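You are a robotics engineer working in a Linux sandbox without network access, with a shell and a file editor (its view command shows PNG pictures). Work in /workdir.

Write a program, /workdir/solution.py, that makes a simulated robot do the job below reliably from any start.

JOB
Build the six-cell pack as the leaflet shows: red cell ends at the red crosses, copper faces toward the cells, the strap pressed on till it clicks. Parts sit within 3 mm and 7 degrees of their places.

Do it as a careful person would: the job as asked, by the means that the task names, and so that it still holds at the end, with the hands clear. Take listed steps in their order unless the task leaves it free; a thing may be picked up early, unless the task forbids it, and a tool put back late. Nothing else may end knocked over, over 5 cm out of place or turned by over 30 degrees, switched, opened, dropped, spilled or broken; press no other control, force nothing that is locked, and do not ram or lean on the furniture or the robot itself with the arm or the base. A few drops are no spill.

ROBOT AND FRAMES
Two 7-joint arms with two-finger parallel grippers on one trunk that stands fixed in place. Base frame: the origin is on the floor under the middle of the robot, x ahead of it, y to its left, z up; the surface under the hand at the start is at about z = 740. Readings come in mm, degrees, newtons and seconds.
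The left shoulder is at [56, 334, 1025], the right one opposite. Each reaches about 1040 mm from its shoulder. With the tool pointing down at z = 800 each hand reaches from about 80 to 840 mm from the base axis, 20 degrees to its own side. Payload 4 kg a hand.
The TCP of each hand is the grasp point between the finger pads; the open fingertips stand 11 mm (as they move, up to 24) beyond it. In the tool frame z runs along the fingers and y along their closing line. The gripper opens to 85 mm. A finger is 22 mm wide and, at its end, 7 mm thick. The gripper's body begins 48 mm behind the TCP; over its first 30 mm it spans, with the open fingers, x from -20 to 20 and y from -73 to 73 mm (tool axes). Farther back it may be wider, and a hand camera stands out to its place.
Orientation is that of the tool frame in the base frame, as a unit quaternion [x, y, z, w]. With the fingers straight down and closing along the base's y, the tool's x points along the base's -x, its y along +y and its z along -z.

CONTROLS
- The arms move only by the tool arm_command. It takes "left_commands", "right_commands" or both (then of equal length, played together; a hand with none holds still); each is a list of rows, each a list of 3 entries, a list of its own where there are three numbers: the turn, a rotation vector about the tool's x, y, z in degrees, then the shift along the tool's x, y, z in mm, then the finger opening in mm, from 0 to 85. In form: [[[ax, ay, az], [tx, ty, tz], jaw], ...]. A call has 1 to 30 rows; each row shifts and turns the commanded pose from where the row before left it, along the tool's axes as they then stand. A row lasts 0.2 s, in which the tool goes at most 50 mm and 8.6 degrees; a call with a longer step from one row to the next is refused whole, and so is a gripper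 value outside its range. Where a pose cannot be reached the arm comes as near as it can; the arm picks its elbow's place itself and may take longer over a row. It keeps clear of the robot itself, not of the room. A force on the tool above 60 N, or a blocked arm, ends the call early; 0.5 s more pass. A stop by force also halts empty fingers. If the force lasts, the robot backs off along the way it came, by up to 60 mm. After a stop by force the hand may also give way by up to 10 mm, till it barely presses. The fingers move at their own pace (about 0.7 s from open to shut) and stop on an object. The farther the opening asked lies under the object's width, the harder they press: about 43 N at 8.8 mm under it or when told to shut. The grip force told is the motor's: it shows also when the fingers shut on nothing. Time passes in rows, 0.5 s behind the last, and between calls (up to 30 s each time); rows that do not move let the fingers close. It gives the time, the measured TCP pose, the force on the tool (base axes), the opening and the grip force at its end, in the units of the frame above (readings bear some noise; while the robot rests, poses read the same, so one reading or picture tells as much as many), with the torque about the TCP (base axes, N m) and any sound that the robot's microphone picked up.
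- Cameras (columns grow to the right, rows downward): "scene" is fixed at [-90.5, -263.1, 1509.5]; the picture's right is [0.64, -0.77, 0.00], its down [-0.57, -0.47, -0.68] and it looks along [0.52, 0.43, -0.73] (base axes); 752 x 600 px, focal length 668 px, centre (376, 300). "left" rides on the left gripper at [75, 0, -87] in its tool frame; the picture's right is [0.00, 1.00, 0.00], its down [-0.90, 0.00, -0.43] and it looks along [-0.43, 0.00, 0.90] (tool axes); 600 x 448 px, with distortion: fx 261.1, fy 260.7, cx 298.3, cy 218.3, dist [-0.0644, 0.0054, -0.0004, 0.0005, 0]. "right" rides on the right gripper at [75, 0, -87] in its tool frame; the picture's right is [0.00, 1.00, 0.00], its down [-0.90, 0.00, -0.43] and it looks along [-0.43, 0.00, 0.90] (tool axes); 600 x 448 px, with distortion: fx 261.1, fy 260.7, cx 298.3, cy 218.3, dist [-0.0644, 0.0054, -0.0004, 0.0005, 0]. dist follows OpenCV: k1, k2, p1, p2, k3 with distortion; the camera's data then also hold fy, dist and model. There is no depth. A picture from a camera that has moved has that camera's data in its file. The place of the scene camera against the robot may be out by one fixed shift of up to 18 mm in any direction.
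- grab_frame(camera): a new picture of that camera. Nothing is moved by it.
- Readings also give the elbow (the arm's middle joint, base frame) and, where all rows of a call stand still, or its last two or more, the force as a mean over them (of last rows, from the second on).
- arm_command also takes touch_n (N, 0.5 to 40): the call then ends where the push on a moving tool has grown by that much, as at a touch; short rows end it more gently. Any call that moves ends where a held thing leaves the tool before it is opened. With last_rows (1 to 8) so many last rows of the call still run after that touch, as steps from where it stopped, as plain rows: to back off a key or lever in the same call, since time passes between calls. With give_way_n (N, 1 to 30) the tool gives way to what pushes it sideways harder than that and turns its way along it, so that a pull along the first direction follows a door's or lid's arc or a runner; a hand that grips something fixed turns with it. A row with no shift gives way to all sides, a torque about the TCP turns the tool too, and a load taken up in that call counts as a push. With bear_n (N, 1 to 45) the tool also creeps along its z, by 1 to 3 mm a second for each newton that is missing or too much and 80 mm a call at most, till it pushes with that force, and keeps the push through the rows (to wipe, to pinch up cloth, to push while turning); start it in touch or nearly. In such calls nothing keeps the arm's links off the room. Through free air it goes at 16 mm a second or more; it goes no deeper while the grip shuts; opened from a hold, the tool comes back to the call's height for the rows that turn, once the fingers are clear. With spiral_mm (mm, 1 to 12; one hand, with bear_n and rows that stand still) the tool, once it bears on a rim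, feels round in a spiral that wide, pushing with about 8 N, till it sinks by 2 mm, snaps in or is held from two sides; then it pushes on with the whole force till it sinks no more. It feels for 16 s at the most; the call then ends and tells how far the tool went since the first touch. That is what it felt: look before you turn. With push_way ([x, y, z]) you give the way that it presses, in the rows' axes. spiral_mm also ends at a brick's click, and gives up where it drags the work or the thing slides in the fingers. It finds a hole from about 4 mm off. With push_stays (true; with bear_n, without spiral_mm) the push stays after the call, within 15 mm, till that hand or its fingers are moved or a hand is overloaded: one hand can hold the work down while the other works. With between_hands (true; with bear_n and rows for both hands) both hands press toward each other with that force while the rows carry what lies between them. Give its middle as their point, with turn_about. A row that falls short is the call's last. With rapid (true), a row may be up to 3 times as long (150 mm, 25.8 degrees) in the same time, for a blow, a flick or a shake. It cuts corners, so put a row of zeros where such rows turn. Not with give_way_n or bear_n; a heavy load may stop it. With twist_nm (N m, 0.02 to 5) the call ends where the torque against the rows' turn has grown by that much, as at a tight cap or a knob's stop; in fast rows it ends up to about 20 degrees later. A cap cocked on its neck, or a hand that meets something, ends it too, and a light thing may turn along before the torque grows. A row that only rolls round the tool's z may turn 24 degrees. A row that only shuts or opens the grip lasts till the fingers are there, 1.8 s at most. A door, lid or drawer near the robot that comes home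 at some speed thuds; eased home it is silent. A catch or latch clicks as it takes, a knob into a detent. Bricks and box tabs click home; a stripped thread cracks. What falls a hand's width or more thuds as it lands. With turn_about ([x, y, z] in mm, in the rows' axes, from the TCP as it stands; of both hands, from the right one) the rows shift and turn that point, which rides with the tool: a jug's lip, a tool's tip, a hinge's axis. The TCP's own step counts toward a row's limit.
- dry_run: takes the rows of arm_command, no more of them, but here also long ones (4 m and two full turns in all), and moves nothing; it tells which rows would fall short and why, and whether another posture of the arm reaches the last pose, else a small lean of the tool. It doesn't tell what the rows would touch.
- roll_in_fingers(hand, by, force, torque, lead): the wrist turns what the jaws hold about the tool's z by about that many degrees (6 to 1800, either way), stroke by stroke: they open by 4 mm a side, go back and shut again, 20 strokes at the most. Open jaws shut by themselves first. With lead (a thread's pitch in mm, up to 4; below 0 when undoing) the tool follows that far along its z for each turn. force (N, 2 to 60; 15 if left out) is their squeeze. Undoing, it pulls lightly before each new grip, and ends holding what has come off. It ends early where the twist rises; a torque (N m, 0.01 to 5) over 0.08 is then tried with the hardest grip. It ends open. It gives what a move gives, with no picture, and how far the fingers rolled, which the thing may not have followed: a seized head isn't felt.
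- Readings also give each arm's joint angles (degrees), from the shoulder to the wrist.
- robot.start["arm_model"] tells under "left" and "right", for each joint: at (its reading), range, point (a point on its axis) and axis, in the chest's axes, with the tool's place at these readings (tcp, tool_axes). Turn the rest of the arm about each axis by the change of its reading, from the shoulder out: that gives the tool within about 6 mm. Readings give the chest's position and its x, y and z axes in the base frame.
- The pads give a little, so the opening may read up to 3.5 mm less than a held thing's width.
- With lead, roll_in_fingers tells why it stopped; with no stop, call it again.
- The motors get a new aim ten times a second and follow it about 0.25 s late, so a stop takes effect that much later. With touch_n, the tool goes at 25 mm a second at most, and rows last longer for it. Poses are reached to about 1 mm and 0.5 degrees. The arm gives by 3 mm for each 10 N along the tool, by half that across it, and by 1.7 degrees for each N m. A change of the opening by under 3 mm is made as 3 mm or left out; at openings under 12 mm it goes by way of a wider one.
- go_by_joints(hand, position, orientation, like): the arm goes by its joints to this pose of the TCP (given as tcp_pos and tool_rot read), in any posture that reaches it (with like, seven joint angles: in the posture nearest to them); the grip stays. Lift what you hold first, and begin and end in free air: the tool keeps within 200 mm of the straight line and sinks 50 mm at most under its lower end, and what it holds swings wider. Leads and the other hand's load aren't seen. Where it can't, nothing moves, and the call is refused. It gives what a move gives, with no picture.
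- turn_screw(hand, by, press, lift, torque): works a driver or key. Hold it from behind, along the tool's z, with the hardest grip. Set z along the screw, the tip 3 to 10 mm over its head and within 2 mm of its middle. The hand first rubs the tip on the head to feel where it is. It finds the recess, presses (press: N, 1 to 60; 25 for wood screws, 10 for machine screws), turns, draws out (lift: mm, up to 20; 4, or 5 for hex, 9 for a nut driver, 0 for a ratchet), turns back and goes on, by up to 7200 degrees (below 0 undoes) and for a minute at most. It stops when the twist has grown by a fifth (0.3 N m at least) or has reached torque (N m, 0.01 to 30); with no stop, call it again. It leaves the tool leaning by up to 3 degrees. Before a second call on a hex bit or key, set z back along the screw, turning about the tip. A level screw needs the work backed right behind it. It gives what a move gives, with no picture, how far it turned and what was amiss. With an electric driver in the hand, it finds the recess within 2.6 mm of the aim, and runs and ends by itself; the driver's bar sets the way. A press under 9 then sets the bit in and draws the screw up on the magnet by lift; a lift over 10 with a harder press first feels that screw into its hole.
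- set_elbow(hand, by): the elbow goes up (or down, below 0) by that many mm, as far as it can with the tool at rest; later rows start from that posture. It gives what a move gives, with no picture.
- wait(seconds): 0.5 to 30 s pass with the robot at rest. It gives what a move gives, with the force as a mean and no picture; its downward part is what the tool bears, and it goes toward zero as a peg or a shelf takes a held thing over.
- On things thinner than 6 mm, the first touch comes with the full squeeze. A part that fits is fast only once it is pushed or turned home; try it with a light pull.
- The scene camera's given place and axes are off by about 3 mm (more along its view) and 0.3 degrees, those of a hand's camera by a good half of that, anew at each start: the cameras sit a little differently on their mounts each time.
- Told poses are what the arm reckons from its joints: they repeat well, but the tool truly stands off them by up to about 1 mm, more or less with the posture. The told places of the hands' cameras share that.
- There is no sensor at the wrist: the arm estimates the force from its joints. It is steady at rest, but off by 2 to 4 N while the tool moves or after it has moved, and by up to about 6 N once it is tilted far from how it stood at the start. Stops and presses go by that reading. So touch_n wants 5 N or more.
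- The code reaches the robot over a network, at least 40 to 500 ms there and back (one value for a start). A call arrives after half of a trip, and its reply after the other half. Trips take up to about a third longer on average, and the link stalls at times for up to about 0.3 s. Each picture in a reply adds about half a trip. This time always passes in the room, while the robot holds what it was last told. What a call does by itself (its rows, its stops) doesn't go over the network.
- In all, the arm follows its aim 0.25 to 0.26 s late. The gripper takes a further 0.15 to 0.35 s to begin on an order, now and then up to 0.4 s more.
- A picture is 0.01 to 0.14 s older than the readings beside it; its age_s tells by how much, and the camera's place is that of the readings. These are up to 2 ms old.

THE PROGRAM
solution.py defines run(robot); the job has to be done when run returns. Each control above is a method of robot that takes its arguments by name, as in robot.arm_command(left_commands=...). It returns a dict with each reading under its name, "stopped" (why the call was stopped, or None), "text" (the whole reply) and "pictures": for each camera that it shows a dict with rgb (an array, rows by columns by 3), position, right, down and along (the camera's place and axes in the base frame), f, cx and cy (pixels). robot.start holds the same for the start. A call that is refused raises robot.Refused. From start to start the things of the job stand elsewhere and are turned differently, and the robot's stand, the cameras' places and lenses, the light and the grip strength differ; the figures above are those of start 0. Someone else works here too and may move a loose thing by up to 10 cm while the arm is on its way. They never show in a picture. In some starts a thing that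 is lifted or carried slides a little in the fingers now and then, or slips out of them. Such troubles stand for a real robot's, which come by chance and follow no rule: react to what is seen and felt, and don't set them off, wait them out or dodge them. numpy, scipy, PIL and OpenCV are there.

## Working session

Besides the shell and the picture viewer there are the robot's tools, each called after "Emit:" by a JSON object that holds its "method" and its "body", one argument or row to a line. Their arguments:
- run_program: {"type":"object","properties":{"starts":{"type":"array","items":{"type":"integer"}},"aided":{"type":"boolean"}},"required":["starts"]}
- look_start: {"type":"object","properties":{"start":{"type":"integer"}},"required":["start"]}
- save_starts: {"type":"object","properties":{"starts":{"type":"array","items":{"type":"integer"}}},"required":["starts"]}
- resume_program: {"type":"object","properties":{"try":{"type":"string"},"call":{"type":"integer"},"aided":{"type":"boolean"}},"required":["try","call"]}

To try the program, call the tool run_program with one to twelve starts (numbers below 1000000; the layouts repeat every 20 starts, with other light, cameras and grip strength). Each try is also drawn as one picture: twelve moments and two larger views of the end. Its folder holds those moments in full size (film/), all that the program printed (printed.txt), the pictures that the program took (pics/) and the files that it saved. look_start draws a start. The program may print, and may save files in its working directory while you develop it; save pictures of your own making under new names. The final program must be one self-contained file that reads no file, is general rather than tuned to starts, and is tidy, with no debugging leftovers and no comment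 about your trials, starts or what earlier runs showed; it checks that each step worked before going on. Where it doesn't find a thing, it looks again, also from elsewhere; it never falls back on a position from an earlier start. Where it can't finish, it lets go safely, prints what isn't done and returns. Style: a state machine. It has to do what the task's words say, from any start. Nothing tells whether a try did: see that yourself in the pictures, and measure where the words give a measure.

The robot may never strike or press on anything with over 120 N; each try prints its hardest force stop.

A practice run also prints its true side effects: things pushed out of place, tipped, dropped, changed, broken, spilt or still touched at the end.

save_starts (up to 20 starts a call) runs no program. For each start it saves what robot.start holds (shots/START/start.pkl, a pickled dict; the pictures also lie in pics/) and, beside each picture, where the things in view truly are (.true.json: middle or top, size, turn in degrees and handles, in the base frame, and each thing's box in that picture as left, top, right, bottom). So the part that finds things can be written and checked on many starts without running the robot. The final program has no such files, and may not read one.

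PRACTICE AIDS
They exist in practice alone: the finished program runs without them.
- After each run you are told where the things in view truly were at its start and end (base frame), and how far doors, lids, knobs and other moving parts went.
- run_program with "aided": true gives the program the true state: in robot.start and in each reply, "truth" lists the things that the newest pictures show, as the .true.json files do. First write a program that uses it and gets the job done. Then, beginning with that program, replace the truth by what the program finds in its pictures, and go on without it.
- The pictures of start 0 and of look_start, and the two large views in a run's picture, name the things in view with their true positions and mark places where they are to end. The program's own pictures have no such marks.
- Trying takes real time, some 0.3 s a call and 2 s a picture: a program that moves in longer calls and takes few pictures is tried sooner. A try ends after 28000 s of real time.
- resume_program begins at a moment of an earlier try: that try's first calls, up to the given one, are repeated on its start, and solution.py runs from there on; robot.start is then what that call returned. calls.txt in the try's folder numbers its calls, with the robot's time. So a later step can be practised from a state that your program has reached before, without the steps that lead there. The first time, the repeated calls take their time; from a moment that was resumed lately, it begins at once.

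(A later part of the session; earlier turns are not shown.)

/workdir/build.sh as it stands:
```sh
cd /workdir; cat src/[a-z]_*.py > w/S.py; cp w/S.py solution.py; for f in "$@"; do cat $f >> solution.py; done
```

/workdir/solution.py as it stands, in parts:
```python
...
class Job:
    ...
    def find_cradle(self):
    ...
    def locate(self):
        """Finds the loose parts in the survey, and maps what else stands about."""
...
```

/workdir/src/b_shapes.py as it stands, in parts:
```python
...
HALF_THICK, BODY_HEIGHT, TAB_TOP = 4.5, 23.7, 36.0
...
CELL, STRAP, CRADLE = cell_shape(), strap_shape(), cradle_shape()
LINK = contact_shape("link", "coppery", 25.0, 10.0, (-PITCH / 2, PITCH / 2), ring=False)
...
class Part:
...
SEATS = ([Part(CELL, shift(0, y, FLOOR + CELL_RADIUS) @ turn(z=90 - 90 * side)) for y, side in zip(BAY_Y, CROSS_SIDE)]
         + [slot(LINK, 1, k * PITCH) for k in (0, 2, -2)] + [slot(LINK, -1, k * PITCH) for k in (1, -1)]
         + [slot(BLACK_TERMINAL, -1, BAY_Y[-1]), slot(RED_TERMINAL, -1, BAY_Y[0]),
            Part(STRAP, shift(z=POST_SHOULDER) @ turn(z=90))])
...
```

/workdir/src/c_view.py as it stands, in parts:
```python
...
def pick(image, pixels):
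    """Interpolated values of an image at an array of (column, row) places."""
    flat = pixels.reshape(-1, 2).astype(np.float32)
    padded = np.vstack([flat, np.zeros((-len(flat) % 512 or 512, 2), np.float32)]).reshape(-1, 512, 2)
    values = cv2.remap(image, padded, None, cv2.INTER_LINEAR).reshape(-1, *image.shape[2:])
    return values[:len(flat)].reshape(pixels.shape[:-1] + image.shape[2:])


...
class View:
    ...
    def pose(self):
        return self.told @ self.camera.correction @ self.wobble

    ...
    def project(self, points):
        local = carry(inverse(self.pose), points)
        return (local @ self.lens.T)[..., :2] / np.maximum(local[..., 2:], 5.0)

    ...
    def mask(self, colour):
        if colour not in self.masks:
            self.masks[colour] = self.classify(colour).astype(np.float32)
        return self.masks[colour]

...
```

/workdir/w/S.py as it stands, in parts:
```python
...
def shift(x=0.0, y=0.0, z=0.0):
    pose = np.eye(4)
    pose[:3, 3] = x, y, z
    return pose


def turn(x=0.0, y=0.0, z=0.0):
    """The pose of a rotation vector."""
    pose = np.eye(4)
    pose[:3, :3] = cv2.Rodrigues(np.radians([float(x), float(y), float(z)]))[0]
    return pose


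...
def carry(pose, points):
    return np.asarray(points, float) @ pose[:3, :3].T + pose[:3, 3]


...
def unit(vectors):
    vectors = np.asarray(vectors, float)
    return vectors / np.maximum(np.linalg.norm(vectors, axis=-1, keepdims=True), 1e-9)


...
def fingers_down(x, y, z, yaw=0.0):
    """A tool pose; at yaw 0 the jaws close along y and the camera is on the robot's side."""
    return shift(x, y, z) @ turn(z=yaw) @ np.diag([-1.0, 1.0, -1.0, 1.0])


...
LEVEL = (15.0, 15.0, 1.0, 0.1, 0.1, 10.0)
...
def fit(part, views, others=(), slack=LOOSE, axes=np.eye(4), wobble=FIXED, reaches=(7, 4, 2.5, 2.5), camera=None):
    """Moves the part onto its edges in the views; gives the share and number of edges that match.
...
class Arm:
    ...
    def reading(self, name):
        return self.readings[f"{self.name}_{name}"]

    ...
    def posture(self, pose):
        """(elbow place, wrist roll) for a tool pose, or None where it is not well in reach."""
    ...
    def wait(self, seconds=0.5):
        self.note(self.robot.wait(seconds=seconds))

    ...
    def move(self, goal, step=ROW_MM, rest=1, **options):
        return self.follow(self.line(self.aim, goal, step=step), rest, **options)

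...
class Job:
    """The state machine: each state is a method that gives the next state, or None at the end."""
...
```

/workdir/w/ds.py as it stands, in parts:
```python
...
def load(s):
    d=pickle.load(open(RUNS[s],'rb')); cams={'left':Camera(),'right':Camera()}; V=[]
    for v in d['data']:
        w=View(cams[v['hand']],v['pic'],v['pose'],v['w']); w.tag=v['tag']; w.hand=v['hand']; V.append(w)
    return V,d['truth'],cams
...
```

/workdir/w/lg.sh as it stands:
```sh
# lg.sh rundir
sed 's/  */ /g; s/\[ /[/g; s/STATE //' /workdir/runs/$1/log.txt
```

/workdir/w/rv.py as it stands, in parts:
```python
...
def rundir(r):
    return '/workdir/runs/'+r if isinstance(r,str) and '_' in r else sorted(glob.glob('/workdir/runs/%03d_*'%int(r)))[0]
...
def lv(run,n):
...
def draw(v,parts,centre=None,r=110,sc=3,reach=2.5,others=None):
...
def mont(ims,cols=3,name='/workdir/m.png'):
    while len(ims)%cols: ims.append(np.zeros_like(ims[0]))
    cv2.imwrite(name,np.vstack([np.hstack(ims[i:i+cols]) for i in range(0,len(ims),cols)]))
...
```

```bash
cd /workdir; bash w/lg.sh 014_start27 | grep -v "find " | cut -c1-170 | head -50; tail -25 runs/014_start27/calls.txt | cut -c1-200
```

```text
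[0.0] survey
[16.3] view 1 right [520. -470. 990.] yaw -35 q7 152
[20.4] view 2 right [560. -300. 990.] yaw -15 q7 149
[24.5] view 3 right [559. -131. 990.] yaw -0 q7 145
[28.6] view 4 right [560. 40. 990.] yaw -0 q7 133
[32.9] view 5 right [341. 40. 990.] yaw -0 q7 113
[37.0] view 6 right [340. -130. 989.] yaw -0 q7 136
[41.1] view 7 right [350. -320. 989.] yaw -20 q7 157
[69.3] view 8 left [520. 470. 987.] yaw 35 q7 158
[73.5] view 9 left [560. 300. 991.] yaw 15 q7 144
[77.5] view 10 left [560. 130. 990.] yaw 0 q7 137
[79.8] TROUBLE survey the left hand fell short
[79.8] recover
[82.8] survey
[90.9] view 11 left [494. 495. 990.] yaw 35 q7 157
[95.0] view 12 left [534. 325. 990.] yaw 15 q7 146
[99.1] view 13 left [535. 155. 991.] yaw 0 q7 138
[101.6] TROUBLE survey the left hand fell short
[101.6] recover
[104.6] survey
[113.3] view 14 left [470. 520. 989.] yaw 55 q7 142
[118.3] view 15 left [510. 350. 990.] yaw 15 q7 150
[123.0] view 16 left [510. 180. 990.] yaw 0 q7 140
[126.1] TROUBLE survey the left hand fell short
[126.1] recover
[129.4] survey
[129.4] finish
43 91.3 s grab_frame
44 93.6 s arm_command
45 95.0 s wait
46 95.4 s grab_frame
47 97.8 s arm_command
48 99.1 s wait
49 99.5 s grab_frame
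50 101.6 s arm_command
51 103.5 s wait
52 104.6 s arm_command
53 108.1 s arm_command
54 111.7 s set_elbow
55 113.3 s wait
56 114.0 s grab_frame
57 116.8 s arm_command
58 118.3 s wait
59 118.9 s grab_frame
60 121.5 s arm_command
61 123.0 s wait
62 123.6 s grab_frame
63 126.1 s arm_command
64 128.2 s wait
65 129.4 s arm_command
66 136.5 s arm_command
67 141.6 s arm_command
```

```bash
cd /workdir; bash w/lg.sh 014_start31 | awk -F'[][]' '$2+0>585 && $2+0<628' | cut -c1-190; echo; bash w/lg.sh 014_start29 | awk -F'[][]' '$2+0>505 && $2+0<735' | cut -c1-190
```

```text
[587.2] view 62 right [543. -116. 854.] yaw -1 q7 142
[587.2] truth cradle 516 -62 759 y-90 t0; l link 543 -115 763 y89 t0;
[587.2] fit cradle 1 0.95 372 at [515.6 -61.4 759.2] d [1.2 -0.3 -0. ] [-0. -0. 0.1]
[587.2] sits 8 True 0.87 34 fill 0.97 sense 0.04 off [-0.4 0.4 -0. 0. 0.1 0.1]
[587.2] choose
[587.2] move link [437.68 149.9 766.57] tilt 1 right grip 1 cost 5 seat 9
[587.2] examine
[598.5] view 63 right [510. 140. 883.] yaw -261 q7 -112
[598.5] truth l link 439 151 766 y9 t0;
[601.9] view 64 right [435. 164. 858.] yaw -261 q7 -115
[601.9] truth l link 439 151 766 y9 t0;
[601.9] settle link 0.99 sense -0.01 at [439.3 148.3 766.3] d [1.6 -1.6 -0.3] [-2.5 0.5 179.7] tilt 0.9
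[601.9] choose
[601.9] move link [439.29 148.32 766.28] tilt 0 right grip 1 cost 5 seat 9
[601.9] examine
[610.2] view 65 right [367. 159. 883.] yaw -81 q7 41
[610.2] truth l link 439 151 766 y9 t0;
[613.5] view 66 right [442. 135. 858.] yaw -81 q7 48
[613.5] truth l link 439 151 766 y9 t0;
[613.5] settle link 0.94 sense -0.97 at [438.8 150.6 765.7] d [-0.5 2.3 -0.5] [-1.8 1. -179.9] tilt 1.3
[613.5] choose
[613.5] move link [438.8 150.6 765.73] tilt 0 right grip 1 cost 5 seat 9
[613.5] examine
[621.7] view 67 right [512. 141. 882.] yaw -261 q7 -112
[621.7] truth l link 439 151 766 y9 t0;
[625.0] view 68 right [438. 165. 857.] yaw -261 q7 -115
[625.0] truth l link 439 151 766 y9 t0;
[625.0] settle link 0.98 sense -0.02 at [439.5 148.3 766.5] d [0.7 -2.3 0.8] [0.3 1. -180. ] tilt 0.7
[625.0] choose
[625.0] move link [439.49 148.3 766.49] tilt 0 right grip 1 cost 5 seat 9
[625.0] examine

[507.5] view 58 right [542. 44. 852.] yaw 0 q7 135
[507.5] truth cradle 515 -10 759 y-90 t0; l link 543 44 763 y90 t0;
[507.5] fit cradle 1 0.97 398 at [514.9 -10.5 759.3] d [1.3 -0.5 -0.2] [0. -0. -0.4]
[507.5] sits 7 True 0.95 36 fill 0.98 sense 0.06 off [-0.5 0.3 -0. -0.4 0. 0.3]
[507.5] choose
[507.5] move link [434.08 206.06 767.05] tilt 0 right grip 0 cost 14 seat 8
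[507.5] examine
[511.6] view 59 right [422. 135. 883.] yaw 5 q7 124
[511.6] truth l link 435 207 766 y96 t0;
[514.7] view 60 right [450. 207. 858.] yaw 5 q7 125
[514.7] truth l link 435 207 766 y96 t0;
[514.7] settle link 0.86 sense 1.00 at [434.7 206.9 766.3] d [0.7 0.9 -0.8] [-0.9 0.6 -0.6] tilt 1.1
[514.7] grasp
[520.7] feel off [0.5 -0.2 -0.2] Fz -1 w 34.8
[524.9] aim
[524.9] stopped: stopped in row 8 (right hand): the held thing left the tool; the commanded pose is now the measured one [] w 0.0 F [-0.3, 1.2, -1.1]
[527.4] TROUBLE aim the part left the fingers
[527.4] recover
[531.1] search
[534.0] view 61 right [479. -15. 909.] yaw 0 q7 134
[534.0] truth cradle 515 -10 759 y-90 t0;
[537.7] view 62 right [480. 155. 910.] yaw -0 q7 124
[537.7] truth
[541.2] view 63 right [420. 70. 910.] yaw -0 q7 123
[541.2] truth cradle 515 -10 759 y-90 t0;
[541.2] fit cradle 3 0.68 413 at [515.6 -10.6 759.4] d [0.7 -0.1 0.1] [0. -0. 0.]
[541.2] sits 8 False 0.00 0 fill 9.00 sense 9.00 off [0. 0. 0. -0. 0. -0.]
[541.2] find link [('0.88', [474, 132, 747])]
[541.2] choose
[541.2] move link [309.32 -230.54 759.25] tilt 1 left grip 0 cost 30 seat 8
[541.2] examine
[568.6] view 64 left [341. -168. 877.] yaw -44 q7 160
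[568.6] truth l link 310 -230 758 y46 t0;
[571.8] view 65 left [319. -242. 852.] yaw -44 q7 156
[571.8] truth l link 310 -230 758 y46 t0;
[571.8] settle link 0.95 sense 0.84 at [308.4 -230.2 759. ] d [-1. 0.3 -0.2] [-0.7 0.1 -0.4] tilt 0.4
[571.8] grasp
[577.2] feel off [-0.3 -0.2 0.5] Fz 1 w 35.6
[581.3] aim
[586.1] view 66 left [544. -65. 838.] yaw -0 q7 144
[586.1] truth cradle 515 -10 759 y-90 t0; l link 545 -65 801 y90 t0;
[586.1] held link True first 0.86 48 best 0.86 of 1 at [541.4 -65.2 805.7] dtool [1.8 0.2 0. ] [-0. 0. 0.]
[586.1] fit cradle 1 0.96 396 at [514.1 -10.2 759.3] d [-1.5 0.4 -0.2] [-0. -0. -0.2]
[586.1] sense 1.93
[587.8] insert
[587.8] stopped: touch [] w 20.0 F [2.0, -0.6, 0.7]
[593.3] feel off [-0.1 -0.7 17. ] Fz 1 w 20.0
[600.2] stopped: touch [] w 20.0 F [1.6, -0.8, 1.7]
[605.1] feel off [1.4 -0.2 6.8] Fz 1 w 20.0
[613.4] stopped: touch [] w 20.0 F [1.2, 0.5, 2.5]
[617.4] feel off [1.1 0.2 6.8] Fz 2 w 20.0
[617.4] aim
[620.9] view 67 left [544. -64. 837.] yaw -0 q7 143
[620.9] truth cradle 517 -10 759 y-90 t0; l link 544 -64 800 y90 t0;
[620.9] held link True first 0.84 47 best 0.84 of 1 at [541. -64.1 804.5] dtool [-0.1 0.1 0. ] [-0. -0. -0.]
[620.9] fit cradle 1 0.96 311 at [516.2 -10.1 759.1] d [2.1 0.1 -0.1] [0. -0. 0.7]
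[620.9] sense 1.92
[622.7] insert
[622.7] stopped: touch [] w 20.0 F [0.2, -0.8, 0.3]
[628.3] feel off [-1. -0.6 15.8] Fz 0 w 20.0
[635.1] stopped: touch [] w 20.0 F [1.0, 0.0, 1.7]
[638.1] feel off [1.6 -1.4 16.9] Fz 1 w 20.0
[645.0] stopped: touch [] w 20.0 F [1.3, -0.2, 2.0]
[648.6] feel off [1.7 -0.1 7.1] Fz 2 w 20.0
[648.6] aim
[651.4] view 68 left [547. -64. 837.] yaw 0 q7 141
[651.4] truth cradle 519 -10 759 y-89 t0; l link 547 -64 800 y90 t0;
[651.4] held link True first 0.79 45 best 0.79 of 1 at [544. -63.9 804.4] dtool [0.2 0. 0. ] [-0. 0.1 0.2]
[651.4] fit cradle 1 0.97 375 at [517.5 -10.2 759.1] d [1.3 -0.1 -0. ] [0. -0. 0.3]
[651.4] sense 1.92
[653.1] insert
[653.1] stopped: touch [] w 20.0 F [0.1, -0.6, 1.5]
[658.7] feel off [-0.3 0.2 16.3] Fz 1 w 20.0
[665.6] stopped: touch [] w 20.0 F [1.1, 0.3, 1.7]
[669.3] feel off [1.1 -0.6 9.1] Fz 2 w 20.0
[676.5] stopped: touch [] w 20.0 F [2.4, 0.6, 1.3]
[680.3] feel off [1.1 -0.3 6.8] Fz 1 w 20.0
[680.3] aim
[683.1] view 69 left [548. -64. 837.] yaw 1 q7 140
[683.1] truth cradle 521 -12 759 y-89 t0; l link 549 -64 801 y91 t0;
[683.1] held link True first 0.86 48 best 0.86 of 1 at [545.4 -63.7 804.8] dtool [-0.1 0. 0. ] [0. -0. -0.1]
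[683.1] fit cradle 1 0.97 376 at [519.8 -12.2 759. ] d [2.3 -2. -0.1] [0. -0. 0.2]
[683.1] sense 1.92
[684.7] insert
[684.7] stopped: touch [] w 20.0 F [1.1, 0.6, 0.9]
[690.4] feel off [-0.1 -0.2 16. ] Fz 1 w 20.0
[697.2] stopped: touch [] w 20.0 F [0.7, -0.2, 2.8]
[700.2] feel off [0.8 -1.2 16.8] Fz 2 w 20.0
[707.3] stopped: touch [] w 20.0 F [1.3, -1.4, 0.3]
[711.1] feel off [2.5 -0.2 6.9] Fz -0 w 20.0
[711.1] put_back
[712.7] set_down
[717.8] view 70 left [270. -161. 825.] yaw -30 q7 135
[717.8] truth l link 270 -161 789 y60 t1;
[717.8] held link True first 0.81 46 best 0.81 of 1 at [267.8 -159.7 792.4] dtool [0.2 -0.1 0. ] [-0. 0.3 0. ]
[719.7] stopped: touch [] w 20.0 F [0.8, -0.9, 0.7]
[723.4] feel off [-0.1 -1. 9.7] Fz 0 w 20.0
[729.0] choose
[729.0] move link [268. -159. 758.] tilt 0 left grip 0 cost 9 seat 8
[729.0] examine
[732.4] view 71 left [216. -210. 874.] yaw -30 q7 129
[732.4] truth l link 270 -162 758 y60 t0;
```

```bash
cd /workdir; ls runs/014_start27 runs/014_start27/film; sed -n 20,42p runs/014_start27/calls.txt; ls shots | head -30; python - <<'E'
import pickle,numpy as np
np.set_printoptions(suppress=True,precision=1,linewidth=170)
for s in (0,7):
    d=pickle.load(open('/workdir/shots/%d/start.pkl'%s,'rb'))
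    print(s,{k:v for k,v in d.items() if k not in('pictures','text','arm_model','truth')})
E
```

```text
runs/014_start27:
calls.txt
film
film.png
log.txt
pics
printed.txt
solution.py
v001.pkl
v002.pkl
v003.pkl
v004.pkl
v005.pkl
v006.pkl
v007.pkl
v008.pkl
v009.pkl
v010.pkl
v011.pkl
v012.pkl
v013.pkl
v014.pkl
v015.pkl
v016.pkl

runs/014_start27/film:
00_0s.png
01_15s.png
02_27s.png
03_33s.png
04_49s.png
05_68s.png
06_80s.png
07_91s.png
08_103s.png
09_112s.png
10_126s.png
11_142s.png
20 37.4 s grab_frame
21 39.8 s arm_command
22 41.1 s wait
23 41.5 s grab_frame
24 48.7 s arm_command
25 53.2 s arm_command
26 60.1 s arm_command
27 64.2 s arm_command
28 68.0 s set_elbow
29 69.3 s wait
30 69.7 s grab_frame
31 72.0 s arm_command
32 73.5 s wait
33 73.8 s grab_frame
34 76.1 s arm_command
35 77.5 s wait
36 77.9 s grab_frame
37 79.8 s arm_command
38 81.7 s wait
39 82.8 s arm_command
40 86.0 s arm_command
41 89.5 s set_elbow
42 90.9 s wait
0
1
10
11
12
13
14
15
16
17
18
19
2
3
4
5
6
7
8
9
0 {'stopped': None, 'clock': 0.0, 'left_tcp_pos': [513.2, 360.9, 1067.8], 'left_tool_rot': [0.0, 1.0, 0.001, 0.0], 'left_force': [0.0, 0.0, 0.0], 'left_wrist_torque': [0.0, 0.0, 0.0], 'left_gripper_width': 85.1, 'left_grip_force': 0.1, 'left_joint angles': [-43.5, 38.7, -77.8, 76.5, 37.9, 93.0, 151.4], 'left_elbow': [240.0, 515.1, 1357.0], 'right_tcp_pos': [452.8, -80.0, 1076.9], 'right_tool_rot': [0.0, 1.0, 0.0, 0.0], 'right_force': [0.0, 0.0, 0.0], 'right_wrist_torque': [0.0, 0.0, 0.0], 'right_gripper_width': 85.1, 'right_grip_force': 0.1, 'right_joint angles': [19.6, 22.7, -20.1, 73.7, 7.7, 84.9, 141.1], 'right_elbow': [212.9, -282.1, 1413.9], 'chest position': [0.1, 0.0, 1024.8], 'chest axes': [[1.0, 0.0, 0.0], [0.0, 1.0, 0.0], [0.0, 0.0, 1.0]]}
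7 {'stopped': None, 'clock': 0.0, 'left_tcp_pos': [527.6, 304.9, 976.9], 'left_tool_rot': [-0.001, 1.0, 0.0, 0.001], 'left_force': [0.0, 0.0, 0.0], 'left_wrist_torque': [0.0, 0.0, 0.0], 'left_gripper_width': 85.2, 'left_grip_force': 0.1, 'left_joint angles': [-32.2, 38.3, -61.5, 86.0, 34.1, 76.0, 147.5], 'left_elbow': [272.1, 473.9, 1358.2], 'right_tcp_pos': [519.3, -159.5, 985.0], 'right_tool_rot': [-0.001, 1.0, 0.0, 0.0], 'right_force': [0.0, 0.0, 0.0], 'right_wrist_torque': [0.0, 0.0, 0.0], 'right_gripper_width': 85.2, 'right_grip_force': 0.1, 'right_joint angles': [-5.7, 34.2, -44.5, 80.9, 24.1, 74.6, 139.9], 'right_elbow': [290.9, -360.0, 1374.9], 'chest position': [0.1, 0.1, 1024.6], 'chest axes': [[1.0, 0.0004, 0.0], [-0.0004, 1.0, 0.0], [0.0, 0.0, 1.0]]}
```

View /workdir/runs/014_start27/film.png

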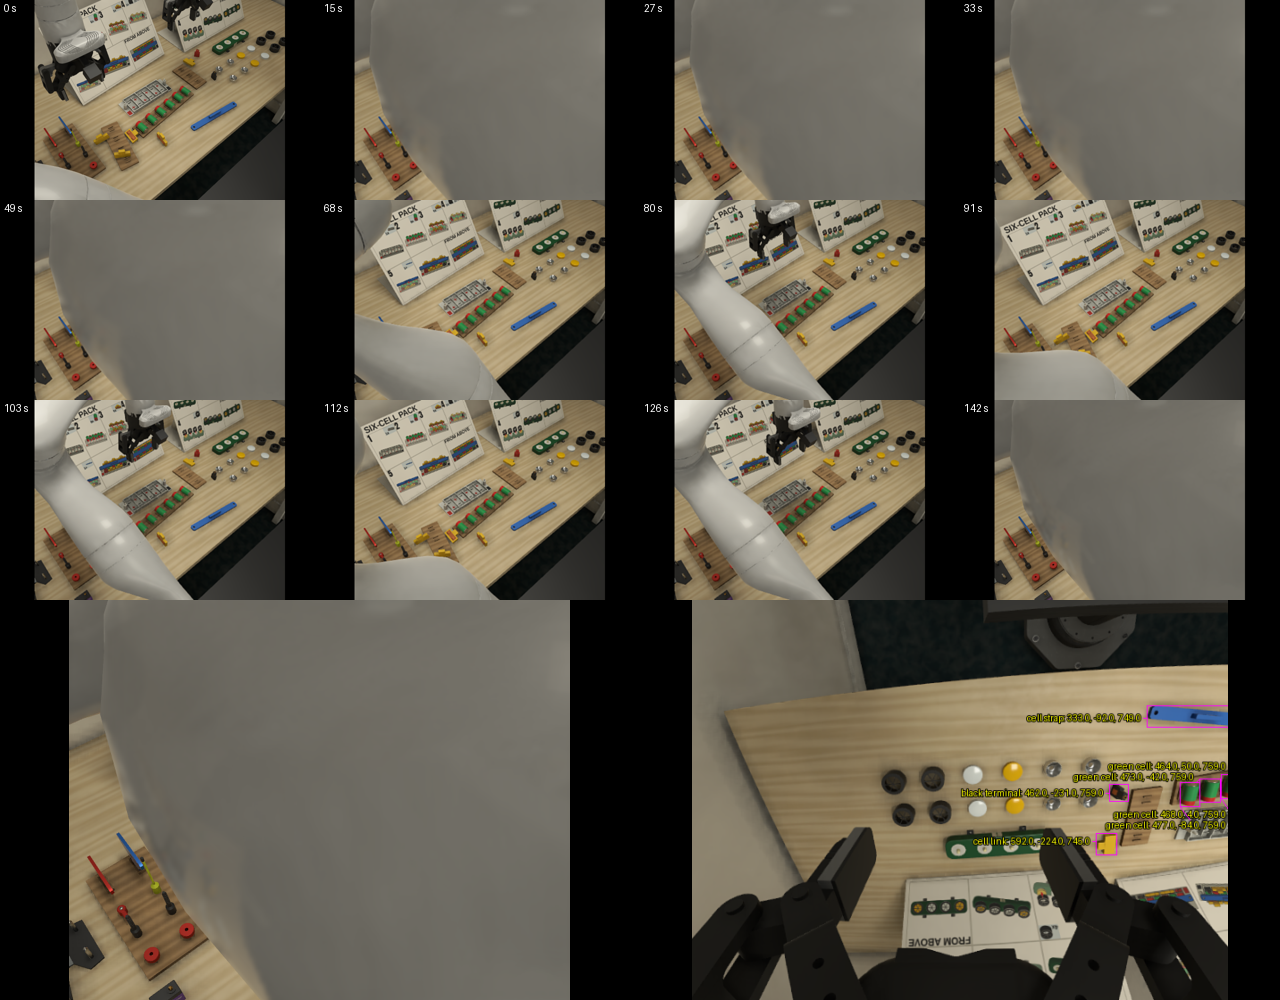

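```bash
cd /workdir; cat > w/x3.py <<'E'
def run(robot):
    j = Job(robot); r, l = j.arms
    for k in ('left_joint angles','left_elbow','left_tcp_pos','right_joint angles','right_elbow','right_tcp_pos','chest position'): print(k, robot.start[k])
    goal = fingers_down(560, -40, 990)
    print(l.posture(l.pose), l.posture(goal))
    l.move(goal, rest=0)
    print(j.readings['text'][:1500])
    l.wait()
    print(l.pose[:3,3], l.reading('joint angles'))
E
bash build.sh w/x3.py
```

```text
(no output)
```

Emit:
{"method": "resume_program", "body": {
  "try": "014_start27",
  "call": 36
}}

```text
start 27: the program ran to its end; ended at 81 s after 2 calls; force stops 0; side effects: none; picture: runs/015_start27/film.png
truly, at the start (base frame, mm): green cell middle [454.0, 141.0, 759.0], turned -84.0 degrees; green cell middle [459.0, 96.0, 759.0], turned -84.0 degrees; green cell middle [464.0, 50.0, 759.0], turned -84.0 degrees; green cell middle [468.0, 4.0, 759.0], turned -84.0 degrees; green cell middle [473.0, -42.0, 759.0], turned -84.0 degrees; green cell middle [477.0, -84.0, 759.0], turned -84.0 degrees; cell link middle [454.0, 180.0, 750.0], turned -2.0 degrees; cell link middle [377.0, 118.0, 758.0], turned -5.0 degrees; cell link middle [505.0, 272.0, 763.0], turned -103.0 degrees; cell link middle [412.0, 251.0, 766.0], turned -122.0 degrees; cell link middle [592.0, -224.0, 745.0], turned -173.0 degrees; red terminal middle [603.0, -277.0, 759.0], turned -142.0 degrees; black terminal middle [462.0, -231.0, 759.0], turned 171.0 degrees; cell strap middle [333.0, -92.0, 749.0], turned 83.0 degrees; terminal board middle [532.0, -161.0, 746.0], turned -88.0 degrees; body post middle [488.0, 339.0, 778.0], turned -90.0 degrees
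truly, at the end (base frame, mm): green cell middle [454.0, 141.0, 759.0], turned -84.0 degrees; green cell middle [459.0, 96.0, 759.0], turned -84.0 degrees; green cell middle [464.0, 50.0, 759.0], turned -84.0 degrees; green cell middle [468.0, 4.0, 759.0], turned -84.0 degrees; green cell middle [473.0, -42.0, 759.0], turned -84.0 degrees; green cell middle [477.0, -84.0, 759.0], turned -84.0 degrees; cell link middle [454.0, 180.0, 750.0], turned -2.0 degrees; cell link middle [377.0, 118.0, 758.0], turned -5.0 degrees; cell link middle [505.0, 272.0, 763.0], turned -103.0 degrees; cell link middle [412.0, 251.0, 766.0], turned -122.0 degrees; cell link middle [592.0, -224.0, 745.0], turned -173.0 degrees; red terminal middle [603.0, -277.0, 759.0], turned -142.0 degrees; black terminal middle [462.0, -231.0, 759.0], turned 171.0 degrees; cell strap middle [333.0, -92.0, 749.0], turned 83.0 degrees; cell cradle middle [562.0, 40.0, 759.0], turned -90.0 degrees; cell board middle [466.0, 29.0, 746.0], turned -84.0 degrees
left_joint angles [173.2, -42.0, 127.0, 71.3, 32.5, 82.0, 137.0]
left_elbow [337.0, 348.1, 1341.0]
left_tcp_pos [560.4, 130.5, 990.5]
right_joint angles [-28.8, 3.4, 6.9, 100.6, -0.4, 76.2, -149.3]
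right_elbow [80.2, -346.9, 1445.1]
right_tcp_pos [330.2, -519.7, 1059.3]
chest position [0.0, 0.2, 1024.9]
(array([ 277.99534788,  242.11380847, 1377.25397098]), 158.5413816882205) (array([ 307.43819691,  146.49464863, 1317.15267074]), 143.55739758689845)
clock: 79.7
left_tcp_pos: [560.6, 71.5, 990.3]
left_tool_rot: [-0.001, 1.0, -0.001, -0.001]
left_force: [-3.5, 3.8, -0.7]
left_wrist_torque: [-0.69, -0.54, 0.02]
left_gripper_width: 85.2
left_grip_force: 0.1
left_joint angles: [175.4, -59.4, 94.1, 65.2, 60.2, 99.0, 118.0]
left_elbow: [419.1, 347.0, 1244.9]
left hand out of reach, approached as far as the arm can: row 2 (row 2: joint 1 at its end (1 is at the shoulder); short by 9.0 mm and 0.0 degrees)
right_tcp_pos: [330.2, -519.7, 1059.3]
right_tool_rot: [0.044, 0.999, 0.001, -0.002]
right_force: [-0.3, 0.6, 0.4]
right_wrist_torque: [-0.12, 0.15, 0.08]
right_gripper_width: 85.2
right_grip_force: 0.2
right_joint angles: [-28.8, 3.4, 6.9, 100.6, -0.4, 76.2, -149.3]
right_elbow: [80.2, -346.9, 1445.1]
left joints allow a turn about the tool's z of: [60.0, -290.0]
chest position: [0.0, 0.2, 1024.9]
chest axes: [[1.0, 0.0, 0.0], [0.0, 1.0, 0.0], [0.0, 0.0, 1.0]]
[560.2  71.6 989.9] [175.4, -59.3, 94.2, 65.3, 60.1, 99.0, 118.1]
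```

```bash
cd /workdir; ls -l --time-style=+%T runs/014_start29/v001.pkl runs/014_start29/log.txt runs/014_start22/log.txt runs/014_start22/solution.py| cut -c24-; cat > w/mem.py <<'E'
from rv import *
import resource,time
def rss(t): print(t,resource.getrusage(0).ru_maxrss//1024,'MB',round(time.process_time(),1))
rss('import')
j=Job.__new__(Job); j.views=[lv('014_start24',n) for n in range(1,15)]
for v in j.views: v.d=None; v.raw=None
rss('views'); j.filled=[]; j.surveys=1; j.strangers=[]; j.loose=[]; j.pack=None; j.calibrated=set(); j.arms=[]
j.find_cradle(); rss('cradle'); j.locate(); rss('locate'); print(len(j.loose),[len(v.masks) for v in j.views])
E
cd w; python mem.py; python - <<'E'
import pickle,numpy as np
d=pickle.load(open('/workdir/shots/0/start.pkl','rb'))
print(d['arm_model']['left']['range'])
p=np.array(d['arm_model']['left']['point']); print(np.linalg.norm(p[3]-p[1]),np.linalg.norm(p[5]-p[3]),np.linalg.norm(d['arm_model']['left']['tcp']-p[5]))
E
```

```text
t    906 09:27:55 runs/014_start22/log.txt
t  96323 09:26:42 runs/014_start22/solution.py
t  35205 09:55:53 runs/014_start29/log.txt
t 395063 09:27:07 runs/014_start29/v001.pkl
import 82 MB 0.8
views 265 MB 1.5
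cradle 469 MB 6.9
locate 589 MB 18.6
14 [19, 19, 19, 19, 19, 19, 19, 19, 19, 19, 19, 19, 19, 19]
[[-175.0, 175.0], [-126.0, 126.0], [-175.0, 175.0], [2.0, 145.0], [-175.0, 175.0], [-117.0, 117.0], [-175.0, 175.0]]
420.81903474058777 314.42819530061234 309.5003231016084
```

```bash
cd /workdir/w; cat > t2.py <<'E'
# colours of the plain and the copper faces of the contacts in examine views
from rv import *
import re,os
np.set_printoptions(suppress=True,precision=2,linewidth=170)
rows=[]
for run in ['013_start0','013_start6','014_start24','014_start29','014_start31']:
    L=open(rundir(run)+'/log.txt').read()
    for n in range(15,130):
        f='%s/v%03d.pkl'%(rundir(run),n)
        if not os.path.exists(f): break
        d=pickle.load(open(f,'rb'))
        if d['state']!='examine' or d['part'][0] in('cell','strap'): continue
        v=lv(run,n); p=v.part
        T=min([t for t in d['truth'] if t['name'].endswith(p.shape.name)] or [None],key=lambda t:t and np.linalg.norm(t['centre']-p.centre))
        if T is None or T['tilt']>20 or p.pose[2,2]<.9: continue
        p.pose=shift(*T['centre'])@turn(z=T['yaw'])@shift(*-p.shape.centre)
        r=fit(p,[v],[],(3,3,1,3,3,3))
        for sign,pose in ((1,p.pose),(-1,p.pose@turn(z=180))):
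            spots=carry(pose,p.shape.spots); nr=pose[:3,1]
            c=unit(v.eye-p.centre)@nr
            if c<.2: continue
            px=v.project(spots); t=[np.median(pick(x,px)) for x in v.tints]
            top=v.project(carry(p.pose,[(0,0,TAB_TOP)])); tt=[np.median(pick(x,top)) for x in v.tints]
            rows.append((p.shape.name,sign,run[-2:],n,c,*t,*tt,pick(v.mask(p.shape.spot_colour),px).mean()))
for r in sorted(rows,key=lambda r:r[:2]): print('%-5s %2d %s %3d cos %.2f face %.2f %.2f %.2f top %.2f %.2f %.2f mask %.2f'%(r[0][:5],*r[1:]))
E
python t2.py | awk 'NR%2==0 || $1!="link" || $3!="31"'
```

```text
black -1 t0  89 cos 0.40 face 0.27 0.11 0.18 top 0.44 0.22 0.32 mask 0.00
black -1 t0  90 cos 0.30 face 0.29 0.11 0.18 top 0.33 0.22 0.26 mask 0.00
black -1 t6  84 cos 0.40 face 0.28 0.12 0.16 top 0.35 0.20 0.31 mask 0.00
black -1 t6  85 cos 0.30 face 0.29 0.11 0.19 top 0.24 0.14 0.19 mask 0.00
black -1 24  71 cos 0.42 face 0.26 0.12 0.16 top 0.36 0.25 0.38 mask 0.00
black -1 24  72 cos 0.32 face 0.30 0.11 0.18 top 0.24 0.19 0.32 mask 0.00
black -1 29  94 cos 0.39 face 0.37 0.12 0.16 top 0.89 0.18 0.28 mask 0.00
black -1 29  95 cos 0.31 face 0.35 0.12 0.18 top 0.34 0.20 0.29 mask 0.00
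black -1 31  98 cos 0.43 face 0.27 0.12 0.18 top 0.53 0.19 0.30 mask 0.00
black -1 31  99 cos 0.33 face 0.26 0.11 0.18 top 0.23 0.19 0.26 mask 0.00
link  -1 t0  63 cos 0.40 face 0.70 0.25 0.48 top 1.45 0.18 0.54 mask 0.21
link  -1 t0  64 cos 0.31 face 0.70 0.23 0.47 top 1.12 0.21 0.50 mask 0.09
link  -1 t0  84 cos 0.41 face 0.70 0.24 0.49 top 1.14 0.20 0.55 mask 0.20
link  -1 t0  85 cos 0.32 face 0.62 0.24 0.45 top 0.95 0.21 0.55 mask 0.16
link  -1 t6  54 cos 0.41 face 0.59 0.25 0.46 top 1.10 0.19 0.54 mask 0.24
link  -1 t6  55 cos 0.32 face 0.48 0.23 0.44 top 0.73 0.22 0.51 mask 0.09
link  -1 t6  62 cos 0.42 face 0.56 0.22 0.51 top 1.05 0.19 0.57 mask 0.04
link  -1 t6  63 cos 0.32 face 0.51 0.21 0.50 top 0.71 0.21 0.57 mask 0.01
link  -1 t6  69 cos 0.42 face 0.58 0.24 0.49 top 1.25 0.19 0.54 mask 0.16
link  -1 t6  70 cos 0.32 face 0.46 0.21 0.49 top 0.71 0.21 0.56 mask 0.02
link  -1 24  63 cos 0.42 face 0.68 0.25 0.49 top 1.33 0.19 0.53 mask 0.21
link  -1 24  64 cos 0.33 face 0.63 0.23 0.48 top 0.94 0.21 0.58 mask 0.11
link  -1 24  67 cos 0.40 face 0.90 0.24 0.53 top 1.27 0.19 0.55 mask 0.13
link  -1 24  68 cos 0.31 face 0.90 0.23 0.51 top 0.87 0.22 0.55 mask 0.06
link  -1 29  75 cos 0.40 face 0.88 0.25 0.47 top 1.86 0.18 0.47 mask 0.25
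link  -1 29  76 cos 0.29 face 0.78 0.24 0.45 top 1.23 0.21 0.51 mask 0.14
link  -1 29  90 cos 0.41 face 0.73 0.24 0.51 top 1.19 0.19 0.55 mask 0.17
link  -1 29  91 cos 0.29 face 0.69 0.23 0.50 top 0.86 0.23 0.58 mask 0.06
link  -1 31  64 cos 0.29 face 0.56 0.27 0.52 top 0.89 0.21 0.56 mask 0.37
link  -1 31  68 cos 0.30 face 0.52 0.27 0.50 top 0.88 0.21 0.54 mask 0.39
link  -1 31  72 cos 0.31 face 0.52 0.27 0.51 top 0.89 0.21 0.55 mask 0.43
link  -1 31  76 cos 0.31 face 0.54 0.26 0.50 top 0.90 0.21 0.54 mask 0.35
link  -1 31  80 cos 0.30 face 0.52 0.27 0.49 top 0.90 0.21 0.53 mask 0.37
link  -1 31  84 cos 0.31 face 0.51 0.27 0.50 top 0.88 0.21 0.54 mask 0.39
link  -1 31  88 cos 0.30 face 0.55 0.26 0.50 top 0.88 0.21 0.55 mask 0.34
link  -1 31  95 cos 0.33 face 0.54 0.23 0.46 top 0.91 0.19 0.55 mask 0.13
link   1 t0  51 cos 0.40 face 0.73 0.44 0.27 top 1.13 0.20 0.54 mask 1.00
link   1 t0  52 cos 0.31 face 0.67 0.44 0.27 top 0.95 0.22 0.55 mask 1.00
link   1 t0  55 cos 0.40 face 0.73 0.44 0.27 top 1.23 0.19 0.54 mask 1.00
link   1 t0  56 cos 0.31 face 0.63 0.44 0.27 top 0.93 0.24 0.58 mask 1.00
link   1 t0  59 cos 0.39 face 0.69 0.43 0.27 top 1.19 0.19 0.56 mask 1.00
link   1 t0  60 cos 0.30 face 0.65 0.43 0.27 top 0.91 0.23 0.55 mask 0.99
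link   1 t6  50 cos 0.41 face 0.60 0.45 0.27 top 0.94 0.20 0.57 mask 1.00
link   1 t6  51 cos 0.31 face 0.62 0.44 0.27 top 0.84 0.22 0.54 mask 1.00
link   1 t6  58 cos 0.40 face 0.68 0.43 0.26 top 1.11 0.19 0.54 mask 1.00
link   1 t6  59 cos 0.31 face 0.54 0.44 0.26 top 0.74 0.21 0.53 mask 1.00
link   1 24  51 cos 0.40 face 0.71 0.45 0.27 top 1.31 0.20 0.56 mask 1.00
link   1 24  52 cos 0.31 face 0.66 0.45 0.27 top 1.04 0.21 0.52 mask 1.00
link   1 24  55 cos 0.40 face 0.74 0.45 0.27 top 1.28 0.19 0.55 mask 1.00
link   1 24  56 cos 0.32 face 0.66 0.44 0.27 top 1.00 0.21 0.53 mask 0.99
link   1 24  59 cos 0.39 face 0.59 0.48 0.28 top 1.02 0.19 0.57 mask 1.00
link   1 24  60 cos 0.30 face 0.59 0.47 0.28 top 0.89 0.20 0.55 mask 1.00
link   1 29  51 cos 0.38 face 0.71 0.45 0.28 top 1.04 0.20 0.57 mask 1.00
link   1 29  52 cos 0.29 face 0.70 0.45 0.27 top 0.96 0.23 0.55 mask 0.99
link   1 29  55 cos 0.38 face 0.69 0.44 0.27 top 1.10 0.20 0.56 mask 1.00
link   1 29  56 cos 0.30 face 0.66 0.43 0.27 top 0.84 0.22 0.58 mask 0.98
link   1 29  59 cos 0.39 face 0.67 0.46 0.28 top 1.04 0.20 0.57 mask 1.00
link   1 29  60 cos 0.31 face 0.64 0.44 0.28 top 0.86 0.23 0.58 mask 1.00
link   1 29  64 cos 0.39 face 0.75 0.44 0.27 top 1.09 0.21 0.60 mask 1.00
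link   1 29  65 cos 0.29 face 0.75 0.44 0.26 top 1.03 0.21 0.56 mask 0.99
link   1 29  71 cos 0.39 face 0.74 0.44 0.26 top 1.20 0.19 0.54 mask 1.00
link   1 29  72 cos 0.32 face 0.70 0.43 0.26 top 0.85 0.23 0.58 mask 1.00
link   1 31  52 cos 0.30 face 0.63 0.46 0.27 top 0.99 0.20 0.56 mask 1.00
link   1 31  56 cos 0.29 face 0.65 0.45 0.26 top 0.98 0.20 0.54 mask 1.00
link   1 31  60 cos 0.29 face 0.73 0.43 0.27 top 1.09 0.20 0.53 mask 1.00
link   1 31  66 cos 0.31 face 0.65 0.44 0.26 top 0.86 0.22 0.55 mask 0.99
link   1 31  70 cos 0.31 face 0.65 0.44 0.26 top 0.86 0.22 0.55 mask 0.98
link   1 31  74 cos 0.31 face 0.67 0.44 0.27 top 0.85 0.22 0.57 mask 1.00
link   1 31  78 cos 0.31 face 0.64 0.43 0.26 top 0.87 0.21 0.55 mask 0.99
link   1 31  82 cos 0.31 face 0.65 0.44 0.27 top 0.87 0.21 0.55 mask 0.98
link   1 31  86 cos 0.31 face 0.67 0.44 0.26 top 0.87 0.22 0.56 mask 0.99
red t -1 t0  96 cos 0.39 face 0.55 0.57 0.11 top 0.59 0.38 0.30 mask 0.01
red t -1 t0  97 cos 0.31 face 0.54 0.51 0.12 top 0.40 0.46 0.22 mask 0.06
red t -1 t6  92 cos 0.41 face 0.55 0.58 0.09 top 0.45 0.41 0.27 mask 0.00
red t -1 t6  93 cos 0.33 face 0.58 0.52 0.11 top 0.47 0.46 0.18 mask 0.00
red t -1 24  78 cos 0.40 face 0.57 0.50 0.12 top 1.06 0.38 0.19 mask 0.01
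red t -1 24  79 cos 0.31 face 0.49 0.46 0.13 top 0.44 0.47 0.23 mask 0.13
red t -1 29 101 cos 0.40 face 0.45 0.53 0.14 top 0.72 0.39 0.24 mask 0.32
red t -1 29 102 cos 0.31 face 0.44 0.49 0.13 top 0.34 0.43 0.29 mask 0.21
red t -1 31 105 cos 0.43 face 0.50 0.54 0.11 top 0.84 0.38 0.22 mask 0.03
red t -1 31 106 cos 0.34 face 0.47 0.50 0.12 top 0.53 0.44 0.27 mask 0.05
```

```bash
cd /workdir/w; cat > t3.py <<'E'
# in-hand fits with several priors, also from wrong starts
from rv import *
import os
np.set_printoptions(suppress=True,precision=1,linewidth=190,formatter={'float':lambda v:'%4.1f'%v})
R={}
for run in ['014_start24','014_start29','014_start31']:
    for n in range(15,130):
        f='%s/v%03d.pkl'%(rundir(run),n)
        if not os.path.exists(f): break
        d=pickle.load(open(f,'rb'))
        if d['state']!='aim' or (run=='014_start29' and n in(67,68,69)): continue
        v=lv(run,n); v.pack.shape=CRADLE
        seated=[Part(s.shape,v.pack.pose@s.pose) for s in v.filled]
        T=min([t for t in d['truth'] if t['name'].endswith(v.held.shape.name)],key=lambda t:np.linalg.norm(t['centre']-v.held.centre))
        C=[t for t in d['truth'] if 'cradle' in t['name']][0]
        fit(v.pack,[v],seated+[v.held],LEVEL); ec=v.pack.centre-C['centre']
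        out=[]
        for slack in ((3,1.5,.3,.3,1,1),(.6,1,3,.3,1,1),(1.5,1,4,.3,1,1)):
            for dz in (0,-4):
                p=Part(v.held.shape,v.tool@shift(z=dz)@d['in_hand'])
                s,c=fit(p,[v],seated+[v.pack]+[q for q in v.loose if np.linalg.norm(q.centre-v.part.centre)>1],slack,v.tool)
                e=(p.centre-T['centre']-ec)@v.tool[:3,:3]
                out.append((e[0],e[2],s))
        key=(p.shape.name, SEATS[len(v.filled)].pose[0,3]>0 if p.shape is LINK else 0)
        if run=='014_start29' and n==66: print('slid',np.array(out).ravel())
        else: R.setdefault(key,[]).append(np.array(out).ravel())
for k,a in R.items():
    a=np.array(a); print('%-22s'%str(k),len(a),'\n mean',a.mean(0).reshape(-1,3).round(1).tolist(),'\n sd  ',a.std(0).reshape(-1,3).round(1).tolist())
E
python t3.py
```

```text
slid [ 2.7 -4.4  0.9  4.6 -8.4  0.4  0.9 -1.5  1.0  1.1 -1.9  1.0  0.8 -1.3  1.0  1.3 -2.0  1.0]
('cell', 0)            18 
 mean [[-0.3, 0.4, 0.9], [2.3, -3.6, 0.8], [-0.3, 0.3, 0.9], [-0.1, -0.0, 0.9], [-0.3, 0.4, 0.9], [0.2, -0.5, 0.9]] 
 sd   [[0.7, 0.4, 0.1], [0.7, 0.4, 0.1], [0.7, 0.4, 0.1], [0.7, 0.4, 0.1], [0.7, 0.4, 0.1], [0.7, 0.4, 0.1]]
('link', np.True_)     9 
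 mean [[0.1, -0.6, 1.0], [2.5, -4.5, 0.7], [-0.1, -0.3, 1.0], [0.1, -0.6, 1.0], [-0.3, 0.1, 1.0], [0.2, -0.6, 1.0]] 
 sd   [[0.4, 0.3, 0.0], [0.4, 0.3, 0.1], [0.4, 0.4, 0.0], [0.4, 0.4, 0.0], [0.4, 0.4, 0.0], [0.4, 0.4, 0.0]]
('link', np.False_)    6 
 mean [[0.2, -0.3, 0.8], [2.7, -4.3, 0.5], [0.1, -0.1, 0.8], [0.3, -0.7, 0.8], [0.0, 0.0, 0.8], [0.4, -0.8, 0.8]] 
 sd   [[0.5, 0.4, 0.0], [0.5, 0.4, 0.1], [0.5, 0.4, 0.0], [0.5, 0.4, 0.0], [0.4, 0.4, 0.0], [0.4, 0.4, 0.0]]
('black terminal', 0)  3 
 mean [[0.9, -0.6, 0.8], [3.7, -4.6, 0.7], [0.5, -0.1, 0.8], [0.7, -0.7, 0.8], [0.5, -0.1, 0.8], [1.1, -1.0, 0.8]] 
 sd   [[0.8, 0.4, 0.1], [0.6, 0.4, 0.1], [0.6, 0.2, 0.1], [0.7, 0.2, 0.0], [0.7, 0.3, 0.1], [0.7, 0.3, 0.1]]
('red terminal', 0)    3 
 mean [[0.8, -0.8, 0.9], [3.4, -4.8, 0.9], [0.6, -0.5, 0.9], [0.8, -1.2, 0.9], [0.6, -0.4, 0.9], [1.2, -1.4, 0.9]] 
 sd   [[0.1, 0.6, 0.0], [0.2, 0.6, 0.1], [0.2, 0.5, 0.1], [0.2, 0.4, 0.1], [0.2, 0.5, 0.1], [0.1, 0.5, 0.1]]
('strap', 0)           3 
 mean [[0.4, -1.8, 1.0], [2.9, -5.8, 0.8], [0.2, -1.6, 1.0], [0.3, -1.7, 0.9], [0.3, -1.8, 1.0], [0.4, -1.8, 1.0]] 
 sd   [[0.2, 0.2, 0.0], [0.2, 0.4, 0.0], [0.1, 0.2, 0.0], [0.1, 0.2, 0.0], [0.1, 0.2, 0.0], [0.1, 0.2, 0.0]]
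```

```bash
cd /workdir/w; grep -h -B4 "sits 11" ../runs/014_start{24,29,31}/log.txt | grep -E "view|sits 11" | cut -c1-130; cat > t4.py <<'E'
from rv import *
ims=[]
for run,ns in (('014_start24',(74,75,83)),('014_start29',(97,105,108))):
  for n in ns:
    v=lv(run,n); v.pack.shape=CRADLE
    seated=[Part(s.shape,v.pack.pose@s.pose) for s in SEATS[:12]]
    fit(v.pack,[v],seated,LEVEL)
    seated=[Part(s.shape,v.pack.pose@s.pose) for s in SEATS[:12]]
    ims.append(draw(v,seated[-1:],seated[-1].centre,50,4,others=seated+[v.pack]))
mont(ims)
E
python t4.py
```

```text
[ 766.0]   view 74 left [485. -27. 855.] yaw 1 q7 128
[ 766.0]     sits 11 False 0.00 0 fill 9.00 sense 9.00 off [ 0.  0.  0.  0. -0. -0.]
[ 776.4]   view 77 left [416. -27. 910.] yaw 0 q7 124
[ 776.4]     sits 11 True 0.44 43 fill 0.99 sense 0.72 off [-0.1 -0.7 -0.3  0.1 -0.4  0.4]
[ 855.2]     sits 11 True 0.47 39 fill 1.00 sense 0.35 off [ 0.4 -0.4  0.   0.1  0.2 -1. ]
[1110.2]   view 97 right [498. -83. 856.] yaw 2 q7 142
[1110.2]     sits 11 False 0.02 1 fill 9.00 sense 9.00 off [ 0.2  0.   0.   0.   0.  -0. ]
[1120.6]   view 100 right [428. -83. 910.] yaw -0 q7 137
[1120.6]     sits 11 True 0.48 46 fill 0.99 sense 0.70 off [ 0.2 -0.4 -0.2  0.2 -0.3 -0.2]
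[1191.3]     sits 11 False 0.34 30 fill 9.00 sense 9.00 off [ 0.7 -0.4  0.   0.2  0.2 -0.7]
[ 947.2]   view 101 left [ 488. -130.  852.] yaw -0 q7 110
[ 947.2]     sits 11 False 0.00 0 fill 9.00 sense 9.00 off [ 0.  0.  0.  0.  0. -0.]
[ 960.3]   view 104 left [ 419. -130.  910.] yaw 0 q7 118
[ 960.3]     sits 11 True 0.36 35 fill 0.99 sense 0.73 off [-0.2 -0.2 -0.2 -0.  -0.2  0.3]
[1020.4]     sits 11 True 0.46 40 fill 0.99 sense 0.37 off [ 0.8 -0.3 -0.   0.1  0.1 -1.3]
```

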